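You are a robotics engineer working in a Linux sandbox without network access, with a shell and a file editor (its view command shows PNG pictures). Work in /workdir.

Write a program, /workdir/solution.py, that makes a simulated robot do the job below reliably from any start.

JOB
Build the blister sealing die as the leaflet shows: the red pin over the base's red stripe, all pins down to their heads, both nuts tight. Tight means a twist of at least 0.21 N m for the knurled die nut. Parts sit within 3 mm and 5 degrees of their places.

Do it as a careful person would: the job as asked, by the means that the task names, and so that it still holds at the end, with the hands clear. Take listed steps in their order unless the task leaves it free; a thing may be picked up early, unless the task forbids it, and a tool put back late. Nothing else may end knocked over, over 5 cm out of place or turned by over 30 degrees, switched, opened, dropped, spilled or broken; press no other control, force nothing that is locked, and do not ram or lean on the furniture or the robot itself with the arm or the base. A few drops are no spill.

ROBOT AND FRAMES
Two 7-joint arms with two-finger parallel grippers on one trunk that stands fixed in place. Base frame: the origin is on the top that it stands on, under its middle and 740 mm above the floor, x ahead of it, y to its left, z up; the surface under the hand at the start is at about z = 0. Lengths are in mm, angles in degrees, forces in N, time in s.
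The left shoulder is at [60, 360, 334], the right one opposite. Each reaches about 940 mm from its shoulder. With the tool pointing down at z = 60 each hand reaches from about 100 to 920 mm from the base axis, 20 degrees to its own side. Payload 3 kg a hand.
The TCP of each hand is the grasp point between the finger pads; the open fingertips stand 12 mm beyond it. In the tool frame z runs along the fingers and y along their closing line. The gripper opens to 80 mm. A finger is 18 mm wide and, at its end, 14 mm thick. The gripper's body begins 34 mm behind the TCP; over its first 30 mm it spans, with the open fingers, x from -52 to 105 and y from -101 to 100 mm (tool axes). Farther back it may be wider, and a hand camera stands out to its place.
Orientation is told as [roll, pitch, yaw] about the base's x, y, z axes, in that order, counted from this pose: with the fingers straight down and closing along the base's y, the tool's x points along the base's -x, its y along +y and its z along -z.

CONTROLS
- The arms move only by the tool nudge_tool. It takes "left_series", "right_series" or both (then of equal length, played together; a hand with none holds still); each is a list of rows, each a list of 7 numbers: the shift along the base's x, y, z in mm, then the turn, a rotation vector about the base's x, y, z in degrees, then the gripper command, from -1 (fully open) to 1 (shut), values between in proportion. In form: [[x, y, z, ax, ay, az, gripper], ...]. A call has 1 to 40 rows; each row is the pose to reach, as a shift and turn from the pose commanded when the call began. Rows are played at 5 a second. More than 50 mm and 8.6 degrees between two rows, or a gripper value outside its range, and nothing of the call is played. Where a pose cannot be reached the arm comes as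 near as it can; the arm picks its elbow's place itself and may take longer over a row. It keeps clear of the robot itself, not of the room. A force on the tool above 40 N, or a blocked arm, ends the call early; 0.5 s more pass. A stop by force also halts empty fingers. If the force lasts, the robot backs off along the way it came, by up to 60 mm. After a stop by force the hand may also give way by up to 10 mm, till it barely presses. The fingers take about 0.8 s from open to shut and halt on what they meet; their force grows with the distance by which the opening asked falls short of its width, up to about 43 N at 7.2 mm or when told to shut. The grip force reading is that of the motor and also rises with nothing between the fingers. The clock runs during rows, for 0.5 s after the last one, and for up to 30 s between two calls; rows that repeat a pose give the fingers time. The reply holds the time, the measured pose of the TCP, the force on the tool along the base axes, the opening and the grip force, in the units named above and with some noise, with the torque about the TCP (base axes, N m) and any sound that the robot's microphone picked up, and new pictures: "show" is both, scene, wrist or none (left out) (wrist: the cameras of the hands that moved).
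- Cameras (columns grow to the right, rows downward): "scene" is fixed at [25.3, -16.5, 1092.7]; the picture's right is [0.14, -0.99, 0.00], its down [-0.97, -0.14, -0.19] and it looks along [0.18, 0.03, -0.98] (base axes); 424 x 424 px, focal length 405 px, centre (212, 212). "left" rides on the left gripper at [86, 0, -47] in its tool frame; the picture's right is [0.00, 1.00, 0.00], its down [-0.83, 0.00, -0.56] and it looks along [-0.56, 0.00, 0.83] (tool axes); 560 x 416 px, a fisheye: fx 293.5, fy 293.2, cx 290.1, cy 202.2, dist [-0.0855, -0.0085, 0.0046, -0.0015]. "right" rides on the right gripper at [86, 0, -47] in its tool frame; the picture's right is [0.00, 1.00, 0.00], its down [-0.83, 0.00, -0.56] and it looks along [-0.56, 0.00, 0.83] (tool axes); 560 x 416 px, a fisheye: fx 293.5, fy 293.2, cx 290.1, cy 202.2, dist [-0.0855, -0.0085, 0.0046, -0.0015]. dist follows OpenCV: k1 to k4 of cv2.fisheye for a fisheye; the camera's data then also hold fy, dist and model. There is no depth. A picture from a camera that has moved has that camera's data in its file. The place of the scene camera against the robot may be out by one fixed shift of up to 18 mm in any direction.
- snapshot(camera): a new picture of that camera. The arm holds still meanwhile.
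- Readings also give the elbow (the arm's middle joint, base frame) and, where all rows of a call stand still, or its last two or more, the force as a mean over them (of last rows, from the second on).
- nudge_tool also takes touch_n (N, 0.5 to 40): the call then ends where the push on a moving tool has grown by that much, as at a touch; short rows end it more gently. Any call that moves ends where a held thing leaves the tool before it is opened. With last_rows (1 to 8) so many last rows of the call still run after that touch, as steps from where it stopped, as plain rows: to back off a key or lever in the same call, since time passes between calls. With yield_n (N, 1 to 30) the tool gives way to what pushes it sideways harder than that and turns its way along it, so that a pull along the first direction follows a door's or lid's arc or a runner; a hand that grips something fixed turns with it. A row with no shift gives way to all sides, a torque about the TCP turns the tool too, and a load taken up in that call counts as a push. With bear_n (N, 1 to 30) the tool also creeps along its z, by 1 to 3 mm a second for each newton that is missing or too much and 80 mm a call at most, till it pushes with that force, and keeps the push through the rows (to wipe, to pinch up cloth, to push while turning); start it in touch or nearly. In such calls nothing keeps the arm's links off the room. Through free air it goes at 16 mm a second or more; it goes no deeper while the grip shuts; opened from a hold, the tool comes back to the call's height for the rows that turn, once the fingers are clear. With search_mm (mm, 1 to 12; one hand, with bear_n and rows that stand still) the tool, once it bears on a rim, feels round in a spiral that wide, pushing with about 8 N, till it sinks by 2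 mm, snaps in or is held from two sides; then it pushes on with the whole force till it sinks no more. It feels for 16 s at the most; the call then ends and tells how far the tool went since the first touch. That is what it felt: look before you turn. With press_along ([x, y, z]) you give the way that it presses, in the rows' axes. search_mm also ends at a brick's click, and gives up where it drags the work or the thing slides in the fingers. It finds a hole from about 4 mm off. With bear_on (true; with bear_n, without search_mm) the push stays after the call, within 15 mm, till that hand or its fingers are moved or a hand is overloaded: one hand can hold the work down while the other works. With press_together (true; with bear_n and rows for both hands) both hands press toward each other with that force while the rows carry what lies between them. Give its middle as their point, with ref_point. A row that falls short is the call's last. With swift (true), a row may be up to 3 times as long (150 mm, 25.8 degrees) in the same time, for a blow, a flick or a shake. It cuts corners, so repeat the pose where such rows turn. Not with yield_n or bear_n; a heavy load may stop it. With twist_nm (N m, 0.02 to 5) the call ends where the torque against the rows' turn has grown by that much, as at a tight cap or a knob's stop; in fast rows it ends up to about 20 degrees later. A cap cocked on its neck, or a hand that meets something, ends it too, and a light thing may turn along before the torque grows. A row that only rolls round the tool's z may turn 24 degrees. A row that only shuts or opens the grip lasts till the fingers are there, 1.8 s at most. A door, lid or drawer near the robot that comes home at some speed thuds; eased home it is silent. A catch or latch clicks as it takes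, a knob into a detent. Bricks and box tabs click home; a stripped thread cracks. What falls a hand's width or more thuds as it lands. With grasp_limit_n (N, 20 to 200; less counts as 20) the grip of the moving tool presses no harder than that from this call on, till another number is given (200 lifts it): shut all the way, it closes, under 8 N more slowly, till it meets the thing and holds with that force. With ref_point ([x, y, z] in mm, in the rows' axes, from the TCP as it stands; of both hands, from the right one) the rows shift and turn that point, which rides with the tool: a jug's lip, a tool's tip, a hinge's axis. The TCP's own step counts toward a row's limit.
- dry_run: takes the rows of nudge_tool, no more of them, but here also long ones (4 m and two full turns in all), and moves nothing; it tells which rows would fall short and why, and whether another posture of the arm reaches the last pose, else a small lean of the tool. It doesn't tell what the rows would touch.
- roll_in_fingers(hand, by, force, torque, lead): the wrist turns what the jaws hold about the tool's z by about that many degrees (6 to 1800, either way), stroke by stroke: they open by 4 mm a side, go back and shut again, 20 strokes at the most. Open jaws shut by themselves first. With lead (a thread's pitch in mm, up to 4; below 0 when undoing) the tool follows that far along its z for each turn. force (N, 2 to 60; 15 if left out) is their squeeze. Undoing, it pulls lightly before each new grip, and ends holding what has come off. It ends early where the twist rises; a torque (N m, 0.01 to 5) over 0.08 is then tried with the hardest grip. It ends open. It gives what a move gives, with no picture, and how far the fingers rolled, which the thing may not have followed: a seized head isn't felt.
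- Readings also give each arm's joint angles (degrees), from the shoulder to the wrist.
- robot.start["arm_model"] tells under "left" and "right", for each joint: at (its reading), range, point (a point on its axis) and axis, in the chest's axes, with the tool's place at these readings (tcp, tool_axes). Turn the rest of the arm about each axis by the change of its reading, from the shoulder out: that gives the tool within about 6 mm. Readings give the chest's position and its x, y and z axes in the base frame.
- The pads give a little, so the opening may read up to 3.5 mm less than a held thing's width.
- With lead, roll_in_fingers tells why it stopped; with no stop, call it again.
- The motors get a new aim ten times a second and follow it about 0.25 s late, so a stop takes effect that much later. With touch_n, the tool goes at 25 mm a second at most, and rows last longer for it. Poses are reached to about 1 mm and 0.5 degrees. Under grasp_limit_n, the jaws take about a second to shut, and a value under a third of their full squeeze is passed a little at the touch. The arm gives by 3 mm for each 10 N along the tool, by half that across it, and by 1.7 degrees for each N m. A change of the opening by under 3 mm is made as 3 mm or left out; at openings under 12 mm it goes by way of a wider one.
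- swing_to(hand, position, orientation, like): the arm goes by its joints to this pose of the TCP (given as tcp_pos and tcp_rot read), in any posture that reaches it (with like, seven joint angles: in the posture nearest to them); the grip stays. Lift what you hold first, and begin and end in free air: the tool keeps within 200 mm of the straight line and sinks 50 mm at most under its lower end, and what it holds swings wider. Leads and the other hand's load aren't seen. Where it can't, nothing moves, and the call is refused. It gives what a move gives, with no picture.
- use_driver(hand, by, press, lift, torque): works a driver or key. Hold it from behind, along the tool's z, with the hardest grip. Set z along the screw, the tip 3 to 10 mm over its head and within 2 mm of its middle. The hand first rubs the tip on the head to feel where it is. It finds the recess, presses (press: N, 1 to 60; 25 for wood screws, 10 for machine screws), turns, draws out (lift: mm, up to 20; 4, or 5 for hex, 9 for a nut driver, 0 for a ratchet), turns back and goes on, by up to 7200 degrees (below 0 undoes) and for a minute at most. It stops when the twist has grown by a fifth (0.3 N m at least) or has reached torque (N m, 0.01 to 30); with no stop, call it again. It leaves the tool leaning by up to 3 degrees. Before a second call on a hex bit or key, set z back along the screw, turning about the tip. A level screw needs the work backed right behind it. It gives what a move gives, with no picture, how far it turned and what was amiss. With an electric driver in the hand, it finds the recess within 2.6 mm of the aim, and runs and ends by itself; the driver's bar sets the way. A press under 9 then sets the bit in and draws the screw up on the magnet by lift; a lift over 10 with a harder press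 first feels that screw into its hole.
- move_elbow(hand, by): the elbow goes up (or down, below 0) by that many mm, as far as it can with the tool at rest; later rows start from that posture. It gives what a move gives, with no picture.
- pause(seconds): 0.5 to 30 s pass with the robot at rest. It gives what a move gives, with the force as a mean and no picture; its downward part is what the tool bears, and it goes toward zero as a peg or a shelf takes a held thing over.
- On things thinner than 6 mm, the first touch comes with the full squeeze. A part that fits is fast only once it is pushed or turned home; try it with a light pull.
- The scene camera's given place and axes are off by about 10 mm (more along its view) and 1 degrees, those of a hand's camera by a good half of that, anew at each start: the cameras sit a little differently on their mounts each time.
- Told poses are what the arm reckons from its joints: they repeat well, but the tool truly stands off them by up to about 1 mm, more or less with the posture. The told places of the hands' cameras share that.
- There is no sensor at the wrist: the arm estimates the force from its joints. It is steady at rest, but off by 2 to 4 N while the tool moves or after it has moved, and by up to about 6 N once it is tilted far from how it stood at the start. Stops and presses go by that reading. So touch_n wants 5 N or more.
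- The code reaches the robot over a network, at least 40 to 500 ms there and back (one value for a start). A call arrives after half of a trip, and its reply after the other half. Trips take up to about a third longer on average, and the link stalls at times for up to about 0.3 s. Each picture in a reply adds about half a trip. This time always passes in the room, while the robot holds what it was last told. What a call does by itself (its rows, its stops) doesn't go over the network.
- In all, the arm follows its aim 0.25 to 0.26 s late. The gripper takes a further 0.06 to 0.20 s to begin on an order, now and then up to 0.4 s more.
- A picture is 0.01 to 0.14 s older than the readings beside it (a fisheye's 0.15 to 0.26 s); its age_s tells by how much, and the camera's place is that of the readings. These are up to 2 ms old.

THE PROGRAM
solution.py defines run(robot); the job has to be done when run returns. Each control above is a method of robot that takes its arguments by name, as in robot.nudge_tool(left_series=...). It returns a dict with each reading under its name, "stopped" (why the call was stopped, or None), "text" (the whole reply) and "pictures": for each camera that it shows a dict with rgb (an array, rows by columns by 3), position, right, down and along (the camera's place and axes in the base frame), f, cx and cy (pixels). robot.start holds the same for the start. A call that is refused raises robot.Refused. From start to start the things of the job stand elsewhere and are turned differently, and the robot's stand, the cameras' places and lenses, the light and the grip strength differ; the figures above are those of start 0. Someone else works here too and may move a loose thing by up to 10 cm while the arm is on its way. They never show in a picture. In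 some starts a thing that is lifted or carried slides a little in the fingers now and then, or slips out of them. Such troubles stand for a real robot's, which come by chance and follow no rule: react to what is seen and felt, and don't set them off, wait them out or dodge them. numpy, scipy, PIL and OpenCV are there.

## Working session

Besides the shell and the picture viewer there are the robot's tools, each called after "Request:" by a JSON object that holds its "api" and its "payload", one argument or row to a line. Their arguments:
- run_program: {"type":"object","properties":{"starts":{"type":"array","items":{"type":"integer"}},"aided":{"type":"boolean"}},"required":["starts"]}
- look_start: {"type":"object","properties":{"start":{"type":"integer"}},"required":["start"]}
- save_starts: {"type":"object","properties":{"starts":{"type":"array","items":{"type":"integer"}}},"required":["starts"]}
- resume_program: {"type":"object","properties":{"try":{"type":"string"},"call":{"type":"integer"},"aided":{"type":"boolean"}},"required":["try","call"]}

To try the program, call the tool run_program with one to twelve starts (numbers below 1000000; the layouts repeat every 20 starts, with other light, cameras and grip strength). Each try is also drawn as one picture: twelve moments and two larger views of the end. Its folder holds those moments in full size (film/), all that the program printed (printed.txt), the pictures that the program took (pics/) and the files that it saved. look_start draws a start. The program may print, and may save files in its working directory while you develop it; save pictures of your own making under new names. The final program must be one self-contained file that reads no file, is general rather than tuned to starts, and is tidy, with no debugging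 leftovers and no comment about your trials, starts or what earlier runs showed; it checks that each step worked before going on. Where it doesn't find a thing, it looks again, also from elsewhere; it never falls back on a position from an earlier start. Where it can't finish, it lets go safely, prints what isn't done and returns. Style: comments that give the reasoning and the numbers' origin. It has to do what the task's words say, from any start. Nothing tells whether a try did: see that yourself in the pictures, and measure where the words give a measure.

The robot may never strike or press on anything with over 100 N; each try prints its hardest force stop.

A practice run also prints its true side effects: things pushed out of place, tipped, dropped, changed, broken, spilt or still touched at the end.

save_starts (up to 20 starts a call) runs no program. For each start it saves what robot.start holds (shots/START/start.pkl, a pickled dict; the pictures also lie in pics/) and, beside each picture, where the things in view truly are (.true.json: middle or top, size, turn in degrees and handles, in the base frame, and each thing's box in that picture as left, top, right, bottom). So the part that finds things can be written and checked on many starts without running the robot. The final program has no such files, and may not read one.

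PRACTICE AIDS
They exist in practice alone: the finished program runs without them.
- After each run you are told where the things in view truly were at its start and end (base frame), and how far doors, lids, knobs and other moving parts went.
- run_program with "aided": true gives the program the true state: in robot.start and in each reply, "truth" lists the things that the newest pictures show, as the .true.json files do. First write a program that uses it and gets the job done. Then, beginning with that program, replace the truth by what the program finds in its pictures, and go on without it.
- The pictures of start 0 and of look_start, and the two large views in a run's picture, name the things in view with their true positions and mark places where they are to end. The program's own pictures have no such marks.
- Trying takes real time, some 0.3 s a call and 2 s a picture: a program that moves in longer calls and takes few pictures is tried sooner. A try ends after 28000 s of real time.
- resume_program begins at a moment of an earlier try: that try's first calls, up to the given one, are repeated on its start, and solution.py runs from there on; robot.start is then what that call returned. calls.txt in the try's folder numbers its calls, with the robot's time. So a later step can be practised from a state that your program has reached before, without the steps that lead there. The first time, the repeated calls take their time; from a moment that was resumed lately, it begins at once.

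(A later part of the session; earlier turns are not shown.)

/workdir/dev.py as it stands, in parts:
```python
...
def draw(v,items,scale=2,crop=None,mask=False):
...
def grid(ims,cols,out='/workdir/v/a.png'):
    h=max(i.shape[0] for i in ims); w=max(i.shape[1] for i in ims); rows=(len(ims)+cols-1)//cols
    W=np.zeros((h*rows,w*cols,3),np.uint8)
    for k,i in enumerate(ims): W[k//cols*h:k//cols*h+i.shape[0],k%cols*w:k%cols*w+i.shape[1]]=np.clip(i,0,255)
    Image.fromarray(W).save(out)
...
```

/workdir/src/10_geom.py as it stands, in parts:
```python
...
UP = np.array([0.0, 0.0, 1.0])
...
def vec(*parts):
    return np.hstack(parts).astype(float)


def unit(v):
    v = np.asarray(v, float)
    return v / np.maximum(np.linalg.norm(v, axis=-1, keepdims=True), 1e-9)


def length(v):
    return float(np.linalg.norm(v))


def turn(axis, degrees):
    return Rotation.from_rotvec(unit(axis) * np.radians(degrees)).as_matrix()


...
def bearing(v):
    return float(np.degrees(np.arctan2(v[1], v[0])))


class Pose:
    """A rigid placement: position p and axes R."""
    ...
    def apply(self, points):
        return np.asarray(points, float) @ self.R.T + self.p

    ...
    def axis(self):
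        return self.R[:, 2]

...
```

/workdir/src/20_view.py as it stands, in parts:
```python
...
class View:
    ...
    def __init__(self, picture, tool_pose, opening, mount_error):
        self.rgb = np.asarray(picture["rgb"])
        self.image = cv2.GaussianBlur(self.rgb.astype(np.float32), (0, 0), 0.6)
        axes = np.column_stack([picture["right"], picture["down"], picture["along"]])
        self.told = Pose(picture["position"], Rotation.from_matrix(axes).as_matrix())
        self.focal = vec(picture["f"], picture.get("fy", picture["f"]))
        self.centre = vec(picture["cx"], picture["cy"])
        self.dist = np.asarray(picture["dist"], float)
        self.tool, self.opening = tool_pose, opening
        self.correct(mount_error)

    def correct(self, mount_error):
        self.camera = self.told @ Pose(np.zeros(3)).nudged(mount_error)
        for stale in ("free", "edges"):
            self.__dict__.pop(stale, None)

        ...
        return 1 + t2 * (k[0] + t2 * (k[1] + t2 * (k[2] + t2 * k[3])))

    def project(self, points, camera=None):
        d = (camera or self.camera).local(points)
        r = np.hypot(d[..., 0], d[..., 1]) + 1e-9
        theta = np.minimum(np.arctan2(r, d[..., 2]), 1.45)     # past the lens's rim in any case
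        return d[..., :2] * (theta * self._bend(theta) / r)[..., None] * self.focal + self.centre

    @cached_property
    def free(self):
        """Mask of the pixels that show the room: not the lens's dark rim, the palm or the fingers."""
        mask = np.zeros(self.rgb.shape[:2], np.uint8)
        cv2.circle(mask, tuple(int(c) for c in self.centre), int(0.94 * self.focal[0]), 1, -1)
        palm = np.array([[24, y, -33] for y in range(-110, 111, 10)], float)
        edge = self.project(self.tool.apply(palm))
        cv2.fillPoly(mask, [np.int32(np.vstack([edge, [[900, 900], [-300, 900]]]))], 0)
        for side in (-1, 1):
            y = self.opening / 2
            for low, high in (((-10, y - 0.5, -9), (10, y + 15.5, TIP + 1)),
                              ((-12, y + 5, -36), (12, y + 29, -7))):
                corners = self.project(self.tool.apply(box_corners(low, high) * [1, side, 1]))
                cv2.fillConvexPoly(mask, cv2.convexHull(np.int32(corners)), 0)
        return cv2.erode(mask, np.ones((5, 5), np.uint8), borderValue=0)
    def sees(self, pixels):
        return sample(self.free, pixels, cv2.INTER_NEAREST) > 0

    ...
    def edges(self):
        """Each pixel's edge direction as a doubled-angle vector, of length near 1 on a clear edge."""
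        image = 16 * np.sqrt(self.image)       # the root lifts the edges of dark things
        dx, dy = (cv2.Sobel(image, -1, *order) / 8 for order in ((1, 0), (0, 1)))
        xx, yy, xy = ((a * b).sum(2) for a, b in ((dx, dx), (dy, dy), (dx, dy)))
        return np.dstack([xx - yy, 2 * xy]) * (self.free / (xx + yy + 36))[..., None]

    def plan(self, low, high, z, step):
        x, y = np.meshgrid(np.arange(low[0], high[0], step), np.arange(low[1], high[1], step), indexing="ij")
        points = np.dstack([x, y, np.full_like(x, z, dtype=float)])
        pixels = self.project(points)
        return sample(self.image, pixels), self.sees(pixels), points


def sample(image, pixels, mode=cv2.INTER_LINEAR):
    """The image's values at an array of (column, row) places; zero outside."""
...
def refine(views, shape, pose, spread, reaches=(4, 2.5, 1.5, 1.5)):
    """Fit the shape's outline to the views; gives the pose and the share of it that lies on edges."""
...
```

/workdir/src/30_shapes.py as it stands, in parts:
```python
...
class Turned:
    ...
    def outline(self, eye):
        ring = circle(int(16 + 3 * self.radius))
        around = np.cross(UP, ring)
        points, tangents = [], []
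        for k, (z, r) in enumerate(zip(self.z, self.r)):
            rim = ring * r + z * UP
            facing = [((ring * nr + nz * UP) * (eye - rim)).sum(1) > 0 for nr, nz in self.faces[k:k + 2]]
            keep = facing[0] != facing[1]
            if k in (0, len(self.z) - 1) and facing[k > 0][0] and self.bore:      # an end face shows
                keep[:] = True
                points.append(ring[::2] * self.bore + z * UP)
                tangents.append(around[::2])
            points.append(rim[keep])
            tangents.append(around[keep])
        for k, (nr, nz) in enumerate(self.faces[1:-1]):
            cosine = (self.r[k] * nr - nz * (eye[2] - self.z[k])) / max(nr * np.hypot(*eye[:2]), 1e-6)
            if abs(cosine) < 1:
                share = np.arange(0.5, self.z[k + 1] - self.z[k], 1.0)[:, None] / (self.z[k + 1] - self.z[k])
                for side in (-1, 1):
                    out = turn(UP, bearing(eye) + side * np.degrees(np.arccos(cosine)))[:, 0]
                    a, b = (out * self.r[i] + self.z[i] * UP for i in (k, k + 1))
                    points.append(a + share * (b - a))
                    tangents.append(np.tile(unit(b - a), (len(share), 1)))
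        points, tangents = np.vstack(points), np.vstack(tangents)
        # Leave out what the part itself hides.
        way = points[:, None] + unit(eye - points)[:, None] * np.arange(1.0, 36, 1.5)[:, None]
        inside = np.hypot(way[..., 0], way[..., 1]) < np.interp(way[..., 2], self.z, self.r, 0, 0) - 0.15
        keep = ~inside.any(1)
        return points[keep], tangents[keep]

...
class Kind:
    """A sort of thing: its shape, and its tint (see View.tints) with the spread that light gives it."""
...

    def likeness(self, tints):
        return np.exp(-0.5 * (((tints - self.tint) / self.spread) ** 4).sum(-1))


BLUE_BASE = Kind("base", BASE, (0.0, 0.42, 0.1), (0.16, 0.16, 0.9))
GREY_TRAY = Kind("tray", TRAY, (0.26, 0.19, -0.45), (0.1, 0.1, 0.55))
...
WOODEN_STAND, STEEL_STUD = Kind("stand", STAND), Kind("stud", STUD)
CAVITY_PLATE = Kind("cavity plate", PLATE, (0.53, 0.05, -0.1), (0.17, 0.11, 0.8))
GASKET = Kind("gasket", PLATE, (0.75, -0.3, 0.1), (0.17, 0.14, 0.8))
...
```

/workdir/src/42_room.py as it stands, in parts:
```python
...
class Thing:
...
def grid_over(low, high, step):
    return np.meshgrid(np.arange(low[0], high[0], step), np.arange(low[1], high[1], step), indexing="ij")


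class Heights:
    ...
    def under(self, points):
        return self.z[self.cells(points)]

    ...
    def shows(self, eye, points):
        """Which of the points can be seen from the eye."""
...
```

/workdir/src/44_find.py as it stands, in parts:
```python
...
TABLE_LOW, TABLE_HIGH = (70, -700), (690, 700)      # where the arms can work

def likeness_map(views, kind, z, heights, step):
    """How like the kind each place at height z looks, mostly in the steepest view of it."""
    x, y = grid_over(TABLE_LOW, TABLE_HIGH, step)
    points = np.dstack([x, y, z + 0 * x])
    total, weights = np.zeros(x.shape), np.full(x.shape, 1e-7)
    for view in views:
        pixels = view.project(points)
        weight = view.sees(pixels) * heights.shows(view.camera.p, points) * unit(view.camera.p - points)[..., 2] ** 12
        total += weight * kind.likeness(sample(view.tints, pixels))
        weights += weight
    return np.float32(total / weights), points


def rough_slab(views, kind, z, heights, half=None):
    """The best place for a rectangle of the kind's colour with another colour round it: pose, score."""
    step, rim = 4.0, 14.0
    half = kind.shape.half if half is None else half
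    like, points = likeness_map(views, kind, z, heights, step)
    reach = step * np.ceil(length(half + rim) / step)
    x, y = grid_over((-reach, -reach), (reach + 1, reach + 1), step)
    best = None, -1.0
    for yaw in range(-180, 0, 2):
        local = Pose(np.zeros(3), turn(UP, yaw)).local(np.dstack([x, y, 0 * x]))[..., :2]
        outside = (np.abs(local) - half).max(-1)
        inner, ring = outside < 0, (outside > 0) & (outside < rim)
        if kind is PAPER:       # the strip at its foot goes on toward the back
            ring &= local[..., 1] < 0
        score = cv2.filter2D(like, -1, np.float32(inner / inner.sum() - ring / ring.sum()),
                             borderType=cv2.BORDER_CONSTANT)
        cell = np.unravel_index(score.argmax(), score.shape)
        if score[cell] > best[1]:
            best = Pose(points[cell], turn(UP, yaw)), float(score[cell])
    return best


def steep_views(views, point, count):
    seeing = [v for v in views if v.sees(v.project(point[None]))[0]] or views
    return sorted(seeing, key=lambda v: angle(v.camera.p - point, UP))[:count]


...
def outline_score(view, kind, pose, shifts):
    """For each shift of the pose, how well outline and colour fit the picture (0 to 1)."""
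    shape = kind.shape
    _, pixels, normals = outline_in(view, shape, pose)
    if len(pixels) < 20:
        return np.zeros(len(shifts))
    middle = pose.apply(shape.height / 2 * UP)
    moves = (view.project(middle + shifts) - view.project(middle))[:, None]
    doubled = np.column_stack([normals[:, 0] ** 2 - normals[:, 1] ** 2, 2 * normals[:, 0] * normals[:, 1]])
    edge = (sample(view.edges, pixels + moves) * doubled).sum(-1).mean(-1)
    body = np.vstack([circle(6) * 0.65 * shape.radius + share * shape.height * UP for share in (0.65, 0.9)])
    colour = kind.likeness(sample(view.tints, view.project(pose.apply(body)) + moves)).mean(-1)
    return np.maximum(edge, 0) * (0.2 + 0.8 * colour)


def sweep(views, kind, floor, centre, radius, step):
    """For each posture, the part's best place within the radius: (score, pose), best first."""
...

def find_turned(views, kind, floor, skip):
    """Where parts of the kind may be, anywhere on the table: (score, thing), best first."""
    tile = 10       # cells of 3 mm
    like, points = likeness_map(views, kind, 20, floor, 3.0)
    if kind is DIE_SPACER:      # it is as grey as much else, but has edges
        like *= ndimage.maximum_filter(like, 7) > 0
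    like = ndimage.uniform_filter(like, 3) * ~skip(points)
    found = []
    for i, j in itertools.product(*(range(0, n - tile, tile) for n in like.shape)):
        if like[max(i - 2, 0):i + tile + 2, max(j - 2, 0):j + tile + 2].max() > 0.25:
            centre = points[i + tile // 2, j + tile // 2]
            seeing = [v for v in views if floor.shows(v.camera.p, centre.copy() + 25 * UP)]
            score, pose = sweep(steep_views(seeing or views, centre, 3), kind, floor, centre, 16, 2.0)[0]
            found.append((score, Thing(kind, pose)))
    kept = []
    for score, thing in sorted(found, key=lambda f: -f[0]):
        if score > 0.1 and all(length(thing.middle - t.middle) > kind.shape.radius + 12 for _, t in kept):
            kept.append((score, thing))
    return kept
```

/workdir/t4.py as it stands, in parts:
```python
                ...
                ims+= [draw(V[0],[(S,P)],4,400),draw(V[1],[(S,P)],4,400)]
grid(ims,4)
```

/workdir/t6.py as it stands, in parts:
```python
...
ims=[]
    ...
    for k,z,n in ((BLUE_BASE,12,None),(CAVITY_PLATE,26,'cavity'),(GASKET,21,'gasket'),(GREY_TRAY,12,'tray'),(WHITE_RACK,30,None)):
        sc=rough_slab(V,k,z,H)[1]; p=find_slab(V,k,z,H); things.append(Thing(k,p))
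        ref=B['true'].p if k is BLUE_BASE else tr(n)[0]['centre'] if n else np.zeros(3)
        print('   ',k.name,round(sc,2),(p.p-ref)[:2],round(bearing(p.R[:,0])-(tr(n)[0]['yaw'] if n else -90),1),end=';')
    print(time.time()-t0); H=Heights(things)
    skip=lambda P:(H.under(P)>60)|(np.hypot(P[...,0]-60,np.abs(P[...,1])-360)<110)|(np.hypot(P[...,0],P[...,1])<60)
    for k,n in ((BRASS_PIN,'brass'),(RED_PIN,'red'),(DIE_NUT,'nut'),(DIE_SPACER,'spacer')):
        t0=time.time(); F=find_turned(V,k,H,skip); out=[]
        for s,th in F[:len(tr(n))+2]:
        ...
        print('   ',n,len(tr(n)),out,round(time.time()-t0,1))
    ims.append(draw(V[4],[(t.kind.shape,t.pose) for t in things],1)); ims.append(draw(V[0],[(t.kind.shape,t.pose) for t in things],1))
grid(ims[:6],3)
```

```bash
cd /workdir && python3 - <<'E'
s=open('src/20_view.py').read()
s=s.replace('''        self.tool, self.opening = tool_pose, opening
''','''        self.tool, self.opening = tool_pose, opening
        self._likeness = {}
''')
s=s.replace('''    @cached_property
    def edges(self):''','''    def likeness(self, kind):
        """How like the kind's colour each pixel is, from 0 to 1."""
        if kind not in self._likeness:
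            off = np.square(np.square((self.tints - np.float32(kind.tint)) / np.float32(kind.spread)))
            self._likeness[kind] = np.exp(-0.5 * (off @ np.ones(3, np.float32)))
        return self._likeness[kind]

    @cached_property
    def edges(self):''')
s=s.replace('''    def plan(self''','''    @cached_property
    def roundness(self):
        """High where edges of all directions lie close together, as round a small part."""
        amount, net = (cv2.GaussianBlur(np.float32(e), (0, 0), 7) for e in (np.linalg.norm(self.edges, axis=2), self.edges))
        return amount - np.linalg.norm(net, axis=2)

    def plan(self''')
s=s.replace('for stale in ("free", "edges"):','for stale in ("free", "edges", "roundness"):')
s=s.replace('return np.dstack([xx - yy, 2 * xy]) * (self.free / (xx + yy + 36))[..., None]','return np.float32(np.dstack([xx - yy, 2 * xy]) * (self.free / (xx + yy + 36))[..., None])')
open('src/20_view.py','w').write(s)
s=open('src/30_shapes.py').read()
a=s.index('    def likeness(self, tints)'); b=s.index('BLUE_BASE =')
s=s[:a].rstrip()+'\n\n\n'+s[b:]
s=s.replace('(0.53, 0.05, -0.1), (0.17, 0.11, 0.8)','(0.56, 0.0, -0.15), (0.2, 0.16, 0.8)')
s=s.replace("np.arange(1.0, 36, 1.5)","np.arange(1.0, 28, 2.0)")
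s=s.replace('''                    out = turn(UP, bearing(eye) + side * np.degrees(np.arccos(cosine)))[:, 0]
''','''                    a = np.arctan2(eye[1], eye[0]) + side * np.arccos(cosine)
                    out = np.array([np.cos(a), np.sin(a), 0])
''').replace("a, b = (out * self.r[i] + self.z[i] * UP for i in (k, k + 1))\n                    points.append(a + share * (b - a))\n                    tangents.append(np.tile(unit(b - a), (len(share), 1)))","low, high = (out * self.r[i] + self.z[i] * UP for i in (k, k + 1))\n                    points.append(low + share * (high - low))\n                    tangents.append(unit(high - low) + 0 * share)")
open('src/30_shapes.py','w').write(s)

s=open('src/44_find.py').read()
a=s.index('def likeness_map'); b=s.index('def rough_slab')
s=s[:a]+'''class Plan:
    """The level plane at height z, pieced together from pictures: each place mostly from its steepest view."""

    STEP = 4.0

    def __init__(self, views, z, heights):
        x, y = grid_over(TABLE_LOW, TABLE_HIGH, self.STEP)
        self.views, self.points = views, np.dstack([x, y, z + 0 * x])
        self.pixels = [view.project(self.points) for view in views]
        weights = np.array([view.sees(pixels) * heights.shows(view.camera.p, self.points)
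                            * unit(view.camera.p - self.points)[..., 2] ** 12
                            for view, pixels in zip(views, self.pixels)])
        self.weights = weights / (weights.sum(0) + 1e-7)

    def of(self, measure):
        return np.float32(sum(weight * sample(measure(view), pixels)
                              for view, pixels, weight in zip(self.views, self.pixels, self.weights)))


'''+s[b:]
s=s.replace('''    step, rim = 4.0, 14.0
''','''    step, rim = Plan.STEP, 14.0
''').replace('''    like, points = likeness_map(views, kind, z, heights, step)
''','''    plan = Plan(views, z, heights)
    like, points = plan.of(lambda view: view.likeness(kind)), plan.points
''').replace('range(-180, 0, 2)','range(-180, 0, 3)')
s=s.replace("colour = kind.likeness(sample(view.tints, view.project(pose.apply(body)) + moves)).mean(-1)","colour = sample(view.likeness(kind), view.project(pose.apply(body)) + moves).mean(-1)")
s=s.replace("edge = (sample(view.edges, pixels + moves) * doubled).sum(-1).mean(-1)","edge = sample(view.edges, pixels + moves).reshape(len(shifts), -1) @ np.float32(doubled).ravel() / len(pixels)")
a=s.index('def find_turned'); b=s.index('    kept = []')
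s=s[:a]+'''def find_turned(plan, kind, floor, skip):
    """Where parts of the kind may be, anywhere on the table: (score, thing), best first."""
    def promise(view):
        like = view.likeness(kind)
        spot, around = (cv2.GaussianBlur(like, (0, 0), s * kind.shape.radius) for s in (0.45, 2.0))
        return view.roundness * (spot - 0.6 * around)

    level = plan.of(promise) * ~skip(plan.points)
    peaks = np.argwhere((level == ndimage.maximum_filter(level, 7)) & (level > 0.004))
    found = []
    for i, j in sorted(peaks, key=lambda p: -level[tuple(p)])[:14]:
        centre = plan.points[i, j]
        seeing = [v for v in plan.views if floor.shows(v.camera.p, vec(centre[:2], floor.under(centre) + 20))]
        score, pose = sweep(steep_views(seeing or plan.views, centre, 3), kind, floor, centre, 18, 2.0)[0]
        found.append((score, Thing(kind, pose)))
'''+s[b:]
open('src/44_find.py','w').write(s)
s=open('t6.py').read()
s=s.replace("    skip=lambda","    PL=Plan(V,20,H)\n    skip=lambda").replace('find_turned(V,','find_turned(PL,').replace("sc=rough_slab(V,k,z,H)[1];","sc=rough_slab(V,k,z,H)[1] if k is CAVITY_PLATE else 0;")
open('t6.py','w').write(s)
E
timeout 550 python3 -u t6.py 8 2>&1 | cut -c1-220
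```

```text
/007_start0/data.pkl leaflet [ 0.48 94.7   0.  ] 0.2
    base 0 [-0.65  0.25] -0.0;    cavity plate 0.8 [-0.48 -0.44] -0.0;    gasket 0 [-0.33  0.01] 0.2;    tray 0 [-0.74  0.84] 0.7;    rack 0 [408.71 268.83] -0.2;4.624140739440918
    brass 3 ['0.71:1/0', '0.61:0/0', '0.55:1/0', '0.27:X[278 398]', '0.26:X[264 310]'] 2.5
    red 1 ['0.73:1/0', '0.52:X[338 -48]', '0.45:X[268 -48]'] 3.1
    nut 2 ['0.87:1/0', '0.81:1/0', '0.21:X[ 436 -204]', '0.14:X[ 690 -605]'] 3.4
    spacer 2 ['0.64:1/0', '0.63:3/0', '0.43:X[404 196]', '0.38:X[404 346]'] 1.3
/008_start1/data.pkl leaflet [-0.62 94.25  0.  ] -0.6
    base 0 [-0.92  0.81] -0.2;    cavity plate 0.82 [-0.67 -0.81] -0.0;    gasket 0 [-1.3  -0.17] 0.0;    tray 0 [-0.87  0.2 ] 180.3;    rack 0 [359.14 169.48] -0.1;4.936263084411621
    brass 3 ['0.69:1/0', '0.62:1/0', '0.42:X[548 578]', '0.41:3/0', '0.28:X[228 296]'] 3.1
    red 1 ['0.73:2/0', '0.51:X[ 210 -146]', '0.48:X[ 284 -146]'] 3.2
    nut 2 ['0.87:1/0', '0.79:1/0', '0.20:X[ 372 -234]', '0.15:X[ 684 -574]'] 4.1
    spacer 2 ['0.57:2/0', '0.49:X[358 232]', '0.48:1/0', '0.47:X[354  88]'] 1.1
/007_start2/data.pkl leaflet [-2.12 95.93  0.  ] 0.2
    base 0 [-0.95  0.49] -0.1;    cavity plate 0.8 [-1.04  0.73] -0.0;    gasket 0 [-1.59 -0.53] 0.2;    tray 0 [-0.5  -0.45] 0.6;    rack 0 [358.56 219.52] -0.2;5.435333490371704
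    brass 3 ['0.77:1/0', '0.57:1/90', '0.57:2/0', '0.31:X[540 606]', '0.28:X[572 598]'] 4.8
    red 1 ['0.67:1/0', '0.47:X[212 -96]', '0.47:X[284 -96]'] 4.5
    nut 2 ['0.79:2/0', '0.78:1/0', '0.15:X[ 448 -266]', '0.14:X[ 334 -140]'] 3.5
    spacer 2 ['0.53:2/0', '0.52:1/0', '0.49:X[354 136]', '0.47:X[356 300]'] 1.1
/008_start4/data.pkl leaflet [ 0.23 95.12  0.  ] -0.3
    base 0 [-0.62  1.11] 0.1;    cavity plate 0.82 [-0.76  0.07] 0.1;    gasket 0 [-0.16  0.72] 0.1;    tray 0 [-2.36  2.09] 0.4;    rack 0 [408.48 270.17] 0.0;5.33768892288208
    brass 3 ['0.79:1/0', '0.62:1/0', '0.56:1/0', '0.27:X[ 280 -370]', '0.27:X[264 312]'] 2.9
    red 1 ['0.66:0/0', '0.51:X[338 -48]', '0.48:X[268 -48]'] 3.3
    nut 2 ['0.89:0/0', '0.83:1/0', '0.19:X[ 370 -188]', '0.13:X[ 408 -204]'] 3.6
    spacer 2 ['0.60:1/0', '0.53:1/0', '0.42:X[404 200]', '0.37:X[ 386 -392]'] 1.1
/008_start7/data.pkl leaflet [-0.6  92.55  0.  ] -0.8
    base 0 [0.87 0.02] -0.3;    cavity plate 0.81 [ 0.84 -0.08] -0.2;    gasket 0 [0.16 0.12] -0.3;    tray 0 [ 0.88 -1.23] 0.2;    rack 0 [409.64 169.32] -0.1;5.245572566986084
    brass 3 ['0.70:1/0', '0.69:2/0', '0.51:1/0', '0.40:X[604 562]', '0.30:X[212 568]'] 3.8
    red 1 ['0.77:2/0', '0.55:X[ 340 -148]', '0.50:X[ 262 -148]'] 3.2
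    nut 2 ['0.85:1/0', '0.82:1/0', '0.25:X[ 522 -210]', '0.24:X[ 440 -166]'] 3.2
    spacer 2 ['0.59:2/0', '0.59:2/0', '0.45:X[300  66]', '0.41:X[406 234]'] 1.8
008_start10/data.pkl leaflet [-0.33 94.61  0.  ] -0.7
    base 0 [-0.94  0.23] -0.3;    cavity plate 0.85 [-0.11  0.21] -0.1;    gasket 0 [-2.29  0.03] -0.3;    tray 0 [-0.69  0.2 ] -0.7;    rack 0 [359.19 119.03] -0.2;5.910637140274048
    brass 3 ['0.66:1/0', '0.65:2/0', '0.60:2/0', '0.36:X[194 494]', '0.28:X[228 254]'] 3.1
    red 1 ['0.74:0/0', '0.57:X[ 210 -194]', '0.54:X[ 284 -194]'] 3.2
    nut 2 ['0.86:3/0', '0.84:1/0', '0.19:X[ 354 -290]', '0.16:X[ 382 -314]'] 3.3
    spacer 2 ['0.79:1/0', '0.76:1/0', '0.49:X[356 186]', '0.46:X[354  38]'] 1.0
008_start12/data.pkl leaflet [-0.39 94.13  0.  ] 0.3
    base 0 [-0.21  1.71] 0.0;    cavity plate 0.81 [0.26 0.64] 0.1;    gasket 0 [-0.5   0.38] -0.2;    tray 0 [-1.45  1.55] 0.4;    rack 0 [359.78 120.62] 0.2;5.335216999053955
    brass 3 ['0.65:2/0', '0.57:2/0', '0.43:1/40', '0.40:X[188 500]', '0.38:X[552 530]'] 5.2
    red 1 ['0.67:0/0', '0.59:X[ 212 -194]', '0.53:X[ 286 -194]'] 3.7
    nut 2 ['0.86:1/0', '0.82:1/0', '0.26:X[ 384 -240]', '0.17:X[ 352 -194]'] 5.5
    spacer 2 ['0.62:2/0', '0.51:1/0', '0.48:X[356 204]', '0.44:X[354  40]'] 1.4
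008_start13/data.pkl leaflet [-0.24 95.48  0.  ] 0.2
    base 0 [-0.57  0.59] -0.1;    cavity plate 0.85 [-1.32  0.23] 0.1;    gasket 0 [-0.6  -0.04] -0.0;    tray 0 [-0.9  -0.37] -0.3;    rack 0 [358.51 119.5 ] -0.1;6.0330986976623535
    brass 3 ['0.69:1/0', '0.64:1/0', '0.61:0/0', '0.36:X[540 558]', '0.36:X[568 514]'] 3.7
    red 1 ['0.71:1/0', '0.60:X[ 212 -194]', '0.58:X[ 284 -194]'] 5.1
    nut 2 ['0.86:1/0', '0.82:1/0', '0.18:X[ 330 -312]', '0.16:X[ 380 -300]'] 3.9
    spacer 2 ['0.80:1/0', '0.77:1/0', '0.49:X[356 186]', '0.47:X[354  40]'] 1.5
```

View /workdir/v/a.png

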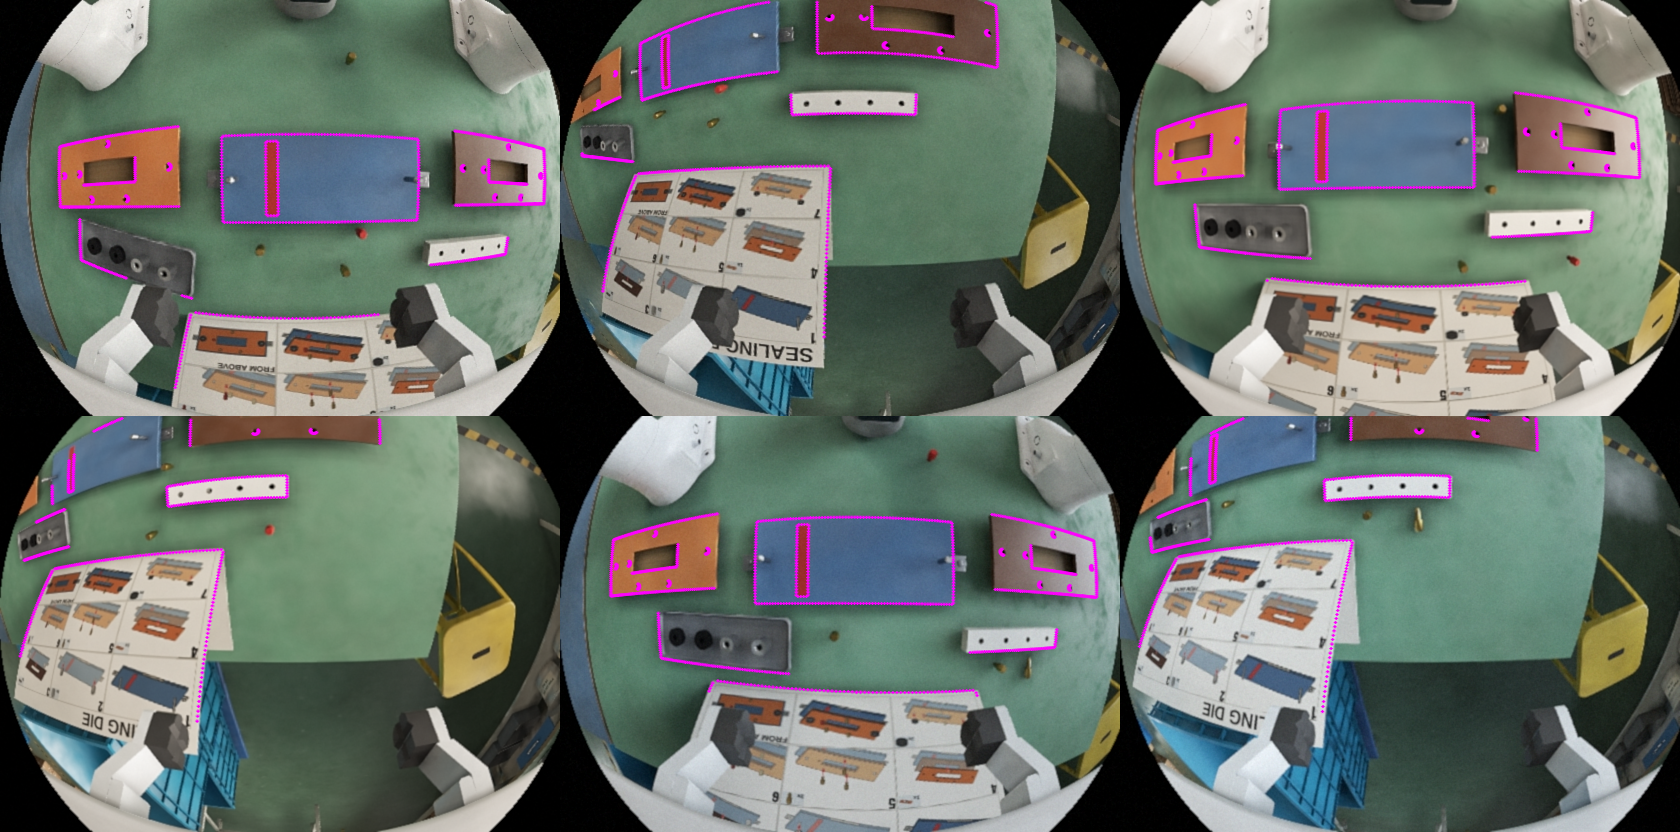

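```bash
cd /workdir && python3 - <<'E'
s=open('src/44_find.py').read()
a=s.index('def find_turned')
s=s[:a]+'''def fit_turned(views, kind, floor, centre, radius, step):
    """The part of this kind near the centre, in whatever posture: (score, pose)."""
    fits = []
    for score, pose in sweep(views, kind, floor, centre, radius, step)[:3]:
        half = kind.shape.height / 2
        lean = 0 if abs(pose.axis[2]) > 0.99 else 12
        middle, quality = refine(views, Centred(kind.shape), pose @ Pose(half * UP), (3, 3, 2, lean, lean, lean))
        pose = middle @ Pose(-half * UP)
        score = np.sort([outline_score(view, kind, pose, np.zeros((1, 3)))[0] for view in views] + [0])[-2:].mean()
        fits.append((float(np.sqrt(score * quality)), pose))
    return max(fits, key=lambda fit: fit[0])


class Centred:
    """A turned shape with its origin in its middle, so that a fit tilts it about that point."""

    def __init__(self, shape):
        self.shape, self.offset = shape, shape.height / 2 * UP

    def outline(self, eye):
        points, tangents = self.shape.outline(eye + self.offset)
        return points - self.offset, tangents


def find_turned(plan, kind, floor):
    """Where parts of the kind may be, anywhere on the table: (score, thing), best first."""
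    def promise(view):
        like = view.likeness(kind)
        spot, around = (cv2.GaussianBlur(like, (0, 0), s * kind.shape.radius) for s in (0.45, 2.0))
        return view.roundness * (spot - 0.6 * around)

    x, y = plan.points[..., 0], plan.points[..., 1]
    off_limits = (floor.under(plan.points) > 60) | (np.hypot(x - 60, np.abs(y) - 360) < 100) | (np.hypot(x, y) < 55)
    level = plan.of(promise) * plan.table * ~off_limits     # not on the leaflet, the arms' feet or the pole's
    peaks = np.argwhere((level == ndimage.maximum_filter(level, 7)) & (level > 0.004))
    found = []
    for i, j in sorted(peaks, key=lambda p: -level[tuple(p)])[:10]:
        centre = plan.points[i, j]
        seeing = [v for v in plan.views if floor.shows(v.camera.p, vec(centre[:2], floor.under(centre) + 20))]
        score, pose = fit_turned(steep_views(seeing or plan.views, centre, 3), kind, floor, centre, 18, 2.0)
        # The rack's ends and the stripe's look like parts; a part up there is possible, but less likely.
        found.append((score * (0.7 if pose.p[2] > 9 else 1), Thing(kind, pose)))
    kept = []
    for score, thing in sorted(found, key=lambda f: -f[0]):
        if score > 0.2 and all(length(thing.middle - t.middle) > kind.shape.radius + 12 for _, t in kept):
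            kept.append((score, thing))
    return kept


'''
s=s.replace('''                              for view, pixels, weight in zip(self.views, self.pixels, self.weights)))
''','''                              for view, pixels, weight in zip(self.views, self.pixels, self.weights)))

    @cached_property
    def table(self):
        """Mask of the table's top, with all that stands on it; the floor round it is green too, but darker."""
        labels, _ = ndimage.label(ndimage.binary_opening(self.of(lambda view: view.likeness(TABLE)) > 0.5, iterations=3))
        sizes = np.bincount(labels.ravel())
        sizes[0] = 0
        cells = np.argwhere(sizes[labels] > 0.15 * sizes.max())
        return cv2.fillConvexPoly(np.zeros(labels.shape, np.uint8), cv2.convexHull(np.int32(cells[:, ::-1])), 1)
''')
open('src/44_find.py','w').write(s)
s=open('src/30_shapes.py').read()
s=s.replace('BLUE_BASE =','TABLE = Kind("table", None, (0.0, 0.0, 0.1), (0.12, 0.12, 0.45))\nBLUE_BASE =')
open('src/30_shapes.py','w').write(s)
s=open('t6.py').read()
s=s.replace(',H,skip)',',H)').replace("print('   ',k.name,round(sc,2)","0 and print('   ',k.name,round(sc,2)").replace("ims.append(draw(V[4],[(t.kind.shape,t.pose) for t in things],1)); ims.append(draw(V[0],[(t.kind.shape,t.pose) for t in things],1))","ims.append((np.dstack([PL.of(lambda v:v.image[...,k].copy()) for k in range(3)])*(0.5+0.5*PL.table[...,None]))[::-1,::-1])").replace('grid(ims[:6],3)','grid(ims,4)')
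open('t6.py','w').write(s)
E
timeout 550 python3 -u t6.py 8 2>&1 | cut -c1-220
```

```text
/007_start0/data.pkl leaflet [ 0.48 94.7   0.  ] 0.2
7.468821287155151
    brass 3 ['0.78:1/0', '0.75:1/0', '0.67:2/0', '0.38:X[264 311]', '0.34:X[218 644]'] 3.4
    red 1 ['0.83:1/0', '0.30:X[329 -47]', '0.29:X[268 -47]'] 3.3
    nut 2 ['0.85:2/13', '0.82:1/0', '0.23:X[ 432 -232]'] 4.9
    spacer 2 ['0.70:2/0', '0.70:1/0', '0.32:X[404 196]', '0.30:X[405 345]'] 2.7
/008_start1/data.pkl leaflet [-0.62 94.25  0.  ] -0.6
6.11210298538208
    brass 3 ['0.81:2/0', '0.74:2/0', '0.49:11/32', '0.36:X[226 297]', '0.35:X[213 213]'] 4.3
    red 1 ['0.71:1/0', '0.30:X[ 208 -147]', '0.28:X[ 282 -147]'] 3.5
    nut 2 ['0.81:1/0', '0.78:1/9', '0.26:X[ 373 -235]', '0.25:X[192 552]'] 4.4
    spacer 2 ['0.58:1/0', '0.53:2/0', '0.36:X[248  65]', '0.35:X[363  89]'] 1.7
/007_start2/data.pkl leaflet [-2.12 95.93  0.  ] 0.2
5.949788808822632
    brass 3 ['0.75:1/0', '0.74:2/0', '0.64:1/85', '0.36:X[ 228 -323]', '0.33:X[226 348]'] 5.9
    red 1 ['0.68:2/0', '0.29:X[292 -94]', '0.29:X[ 219 -102]'] 3.7
    nut 2 ['0.79:0/10', '0.78:1/14', '0.24:X[206 602]'] 4.6
    spacer 2 ['0.54:2/0', '0.51:2/0', '0.34:X[353 135]', '0.34:X[ 438 -247]'] 3.4
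/008_start4/data.pkl leaflet [ 0.23 95.12  0.  ] -0.3
5.765168905258179
    brass 3 ['0.86:1/0', '0.72:1/0', '0.68:2/0', '0.38:X[263 312]', '0.35:X[ 224 -605]'] 5.3
    red 1 ['0.81:1/0', '0.30:X[328 -46]', '0.29:X[268 -47]'] 3.2
    nut 2 ['0.91:1/8', '0.88:1/8', '0.21:X[ 371 -189]', '0.21:X[ 303 -122]'] 4.0
    spacer 2 ['0.68:2/0', '0.60:1/0', '0.34:X[ 522 -103]', '0.32:X[403 200]'] 1.7
/008_start7/data.pkl leaflet [-0.6  92.55  0.  ] -0.8
6.612567186355591
    brass 3 ['0.77:2/0', '0.77:2/0', '0.65:2/0', '0.31:X[600 543]', '0.30:X[280 308]'] 3.8
    red 1 ['0.83:2/0', '0.29:X[ 341 -148]', '0.29:X[ 269 -150]'] 4.6
    nut 2 ['0.86:2/11', '0.85:3/0', '0.26:X[ 418 -127]', '0.22:X[ 520 -210]'] 5.1
    spacer 2 ['0.68:3/0', '0.64:3/0', '0.39:X[405  85]', '0.36:X[404 233]'] 2.1
008_start10/data.pkl leaflet [-0.33 94.61  0.  ] -0.7
6.408165693283081
    brass 3 ['0.77:2/0', '0.74:2/0', '0.72:2/0', '0.42:X[195 493]', '0.40:X[553 500]'] 5.0
    red 1 ['0.81:3/0', '0.35:X[ 208 -195]', '0.27:X[ 281 -195]'] 3.4
    nut 2 ['0.84:3/4', '0.83:2/0', '0.22:X[221 500]', '0.21:X[ 353 -290]'] 4.6
    spacer 2 ['0.74:1/0', '0.68:1/0', '0.36:X[457 -81]', '0.35:X[ 250 -284]'] 1.7
008_start12/data.pkl leaflet [-0.39 94.13  0.  ] 0.3
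7.143514633178711
    brass 3 ['0.71:2/0', '0.70:1/0', '0.62:2/34', '0.44:X[193 498]', '0.39:X[ 229 -523]'] 4.4
    red 1 ['0.75:2/0', '0.30:X[ 219 -197]', '0.28:X[ 282 -196]'] 3.6
    nut 2 ['0.87:1/0', '0.85:1/0', '0.28:X[ 385 -241]', '0.28:X[656 505]'] 4.8
    spacer 2 ['0.64:1/0', '0.59:2/0', '0.40:X[247  21]', '0.36:X[ 349 -398]'] 1.9
008_start13/data.pkl leaflet [-0.24 95.48  0.  ] 0.2
4.610775947570801
    brass 3 ['0.83:2/0', '0.78:1/0', '0.77:1/0', '0.38:X[192 684]', '0.35:X[191 500]'] 3.4
    red 1 ['0.85:1/0', '0.34:X[ 209 -195]', '0.30:X[ 281 -195]'] 3.4
    nut 2 ['0.92:1/6', '0.86:1/0', '0.24:X[ 331 -312]'] 3.8
    spacer 2 ['0.82:1/0', '0.78:1/0', '0.39:X[ 250 -284]', '0.38:X[247  19]'] 1.9
```

View /workdir/v/a.png

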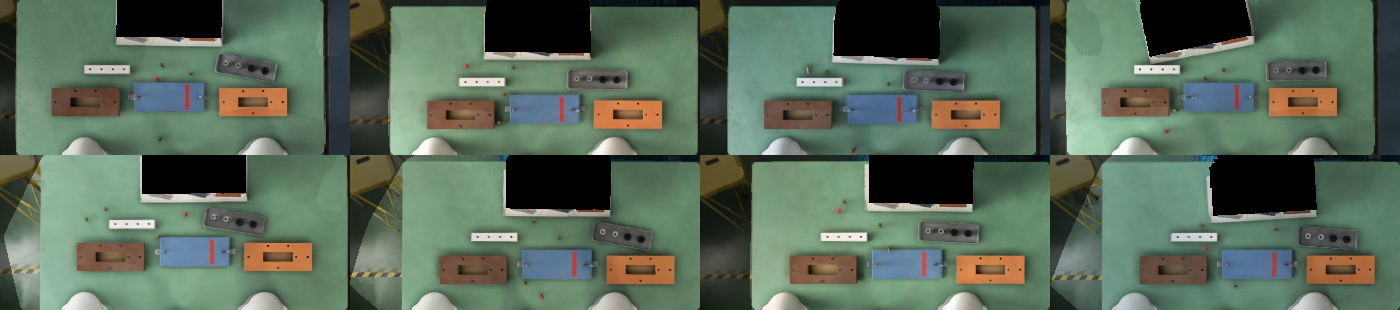

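```bash
cd /workdir && ls -la . src && wc -l src/*.py *.py
```

```text
.:
total 116
drwxr-xr-x  8 agent agent  4096 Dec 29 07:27 .
drwxr-xr-x 22 root  root   4096 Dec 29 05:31 ..
-rw-r--r--  1 agent agent  1608 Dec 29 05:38 camlib.py
-rw-r--r--  1 agent agent  2118 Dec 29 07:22 dev.py
-rw-r--r--  1 agent agent   979 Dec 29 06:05 devtools.py
-rw-r--r--  1 agent agent   827 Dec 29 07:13 exp.py
-rw-r--r--  1 agent agent  1720 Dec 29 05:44 kin0.py
-rw-r--r--  1 agent agent  2224 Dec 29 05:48 lib0.py
-rw-r--r--  1 agent agent  4630 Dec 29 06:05 mech.py
-rw-r--r--  1 agent agent   639 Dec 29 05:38 mont.py
drwxr-xr-x  2 agent agent  4096 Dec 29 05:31 pics
drwxr-xr-x 19 agent agent  4096 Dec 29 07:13 runs
drwxr-xr-x 22 agent agent  4096 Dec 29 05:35 shots
-rw-r--r--  1 agent agent 20342 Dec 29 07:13 solution.py
drwxr-xr-x  2 agent agent  4096 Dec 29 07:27 src
drwxr-xr-x  3 agent agent  4096 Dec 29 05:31 start0
-rw-r--r--  1 agent agent   616 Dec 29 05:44 t1.py
-rw-r--r--  1 agent agent  1713 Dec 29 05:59 t2.py
-rw-r--r--  1 agent agent  1255 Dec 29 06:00 t3.py
-rw-r--r--  1 agent agent   631 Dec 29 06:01 t4.py
-rw-r--r--  1 agent agent   747 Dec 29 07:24 t5.py
-rw-r--r--  1 agent agent  1570 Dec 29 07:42 t6.py
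drwxr-xr-x  2 agent agent  4096 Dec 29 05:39 v

src:
total 64
drwxr-xr-x 2 agent agent 4096 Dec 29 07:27 .
drwxr-xr-x 8 agent agent 4096 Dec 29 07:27 ..
-rw-r--r-- 1 agent agent  158 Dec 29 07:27 00_head.py
-rw-r--r-- 1 agent agent 2411 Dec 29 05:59 10_geom.py
-rw-r--r-- 1 agent agent 8936 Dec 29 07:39 20_view.py
-rw-r--r-- 1 agent agent 8565 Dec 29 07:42 30_shapes.py
-rw-r--r-- 1 agent agent  936 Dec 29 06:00 40_calib.py
-rw-r--r-- 1 agent agent 2021 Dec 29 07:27 42_room.py
-rw-r--r-- 1 agent agent 8361 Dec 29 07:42 44_find.py
-rw-r--r-- 1 agent agent 2631 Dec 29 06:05 50_hand.py
    8 src/00_head.py
   90 src/10_geom.py
  171 src/20_view.py
  173 src/30_shapes.py
   18 src/40_calib.py
   50 src/42_room.py
  169 src/44_find.py
   61 src/50_hand.py
   34 camlib.py
   43 dev.py
   15 devtools.py
   17 exp.py
   31 kin0.py
   40 lib0.py
   67 mech.py
   14 mont.py
  462 solution.py
   11 t1.py
   27 t2.py
   23 t3.py
   15 t4.py
   16 t5.py
   22 t6.py
 1577 total
```

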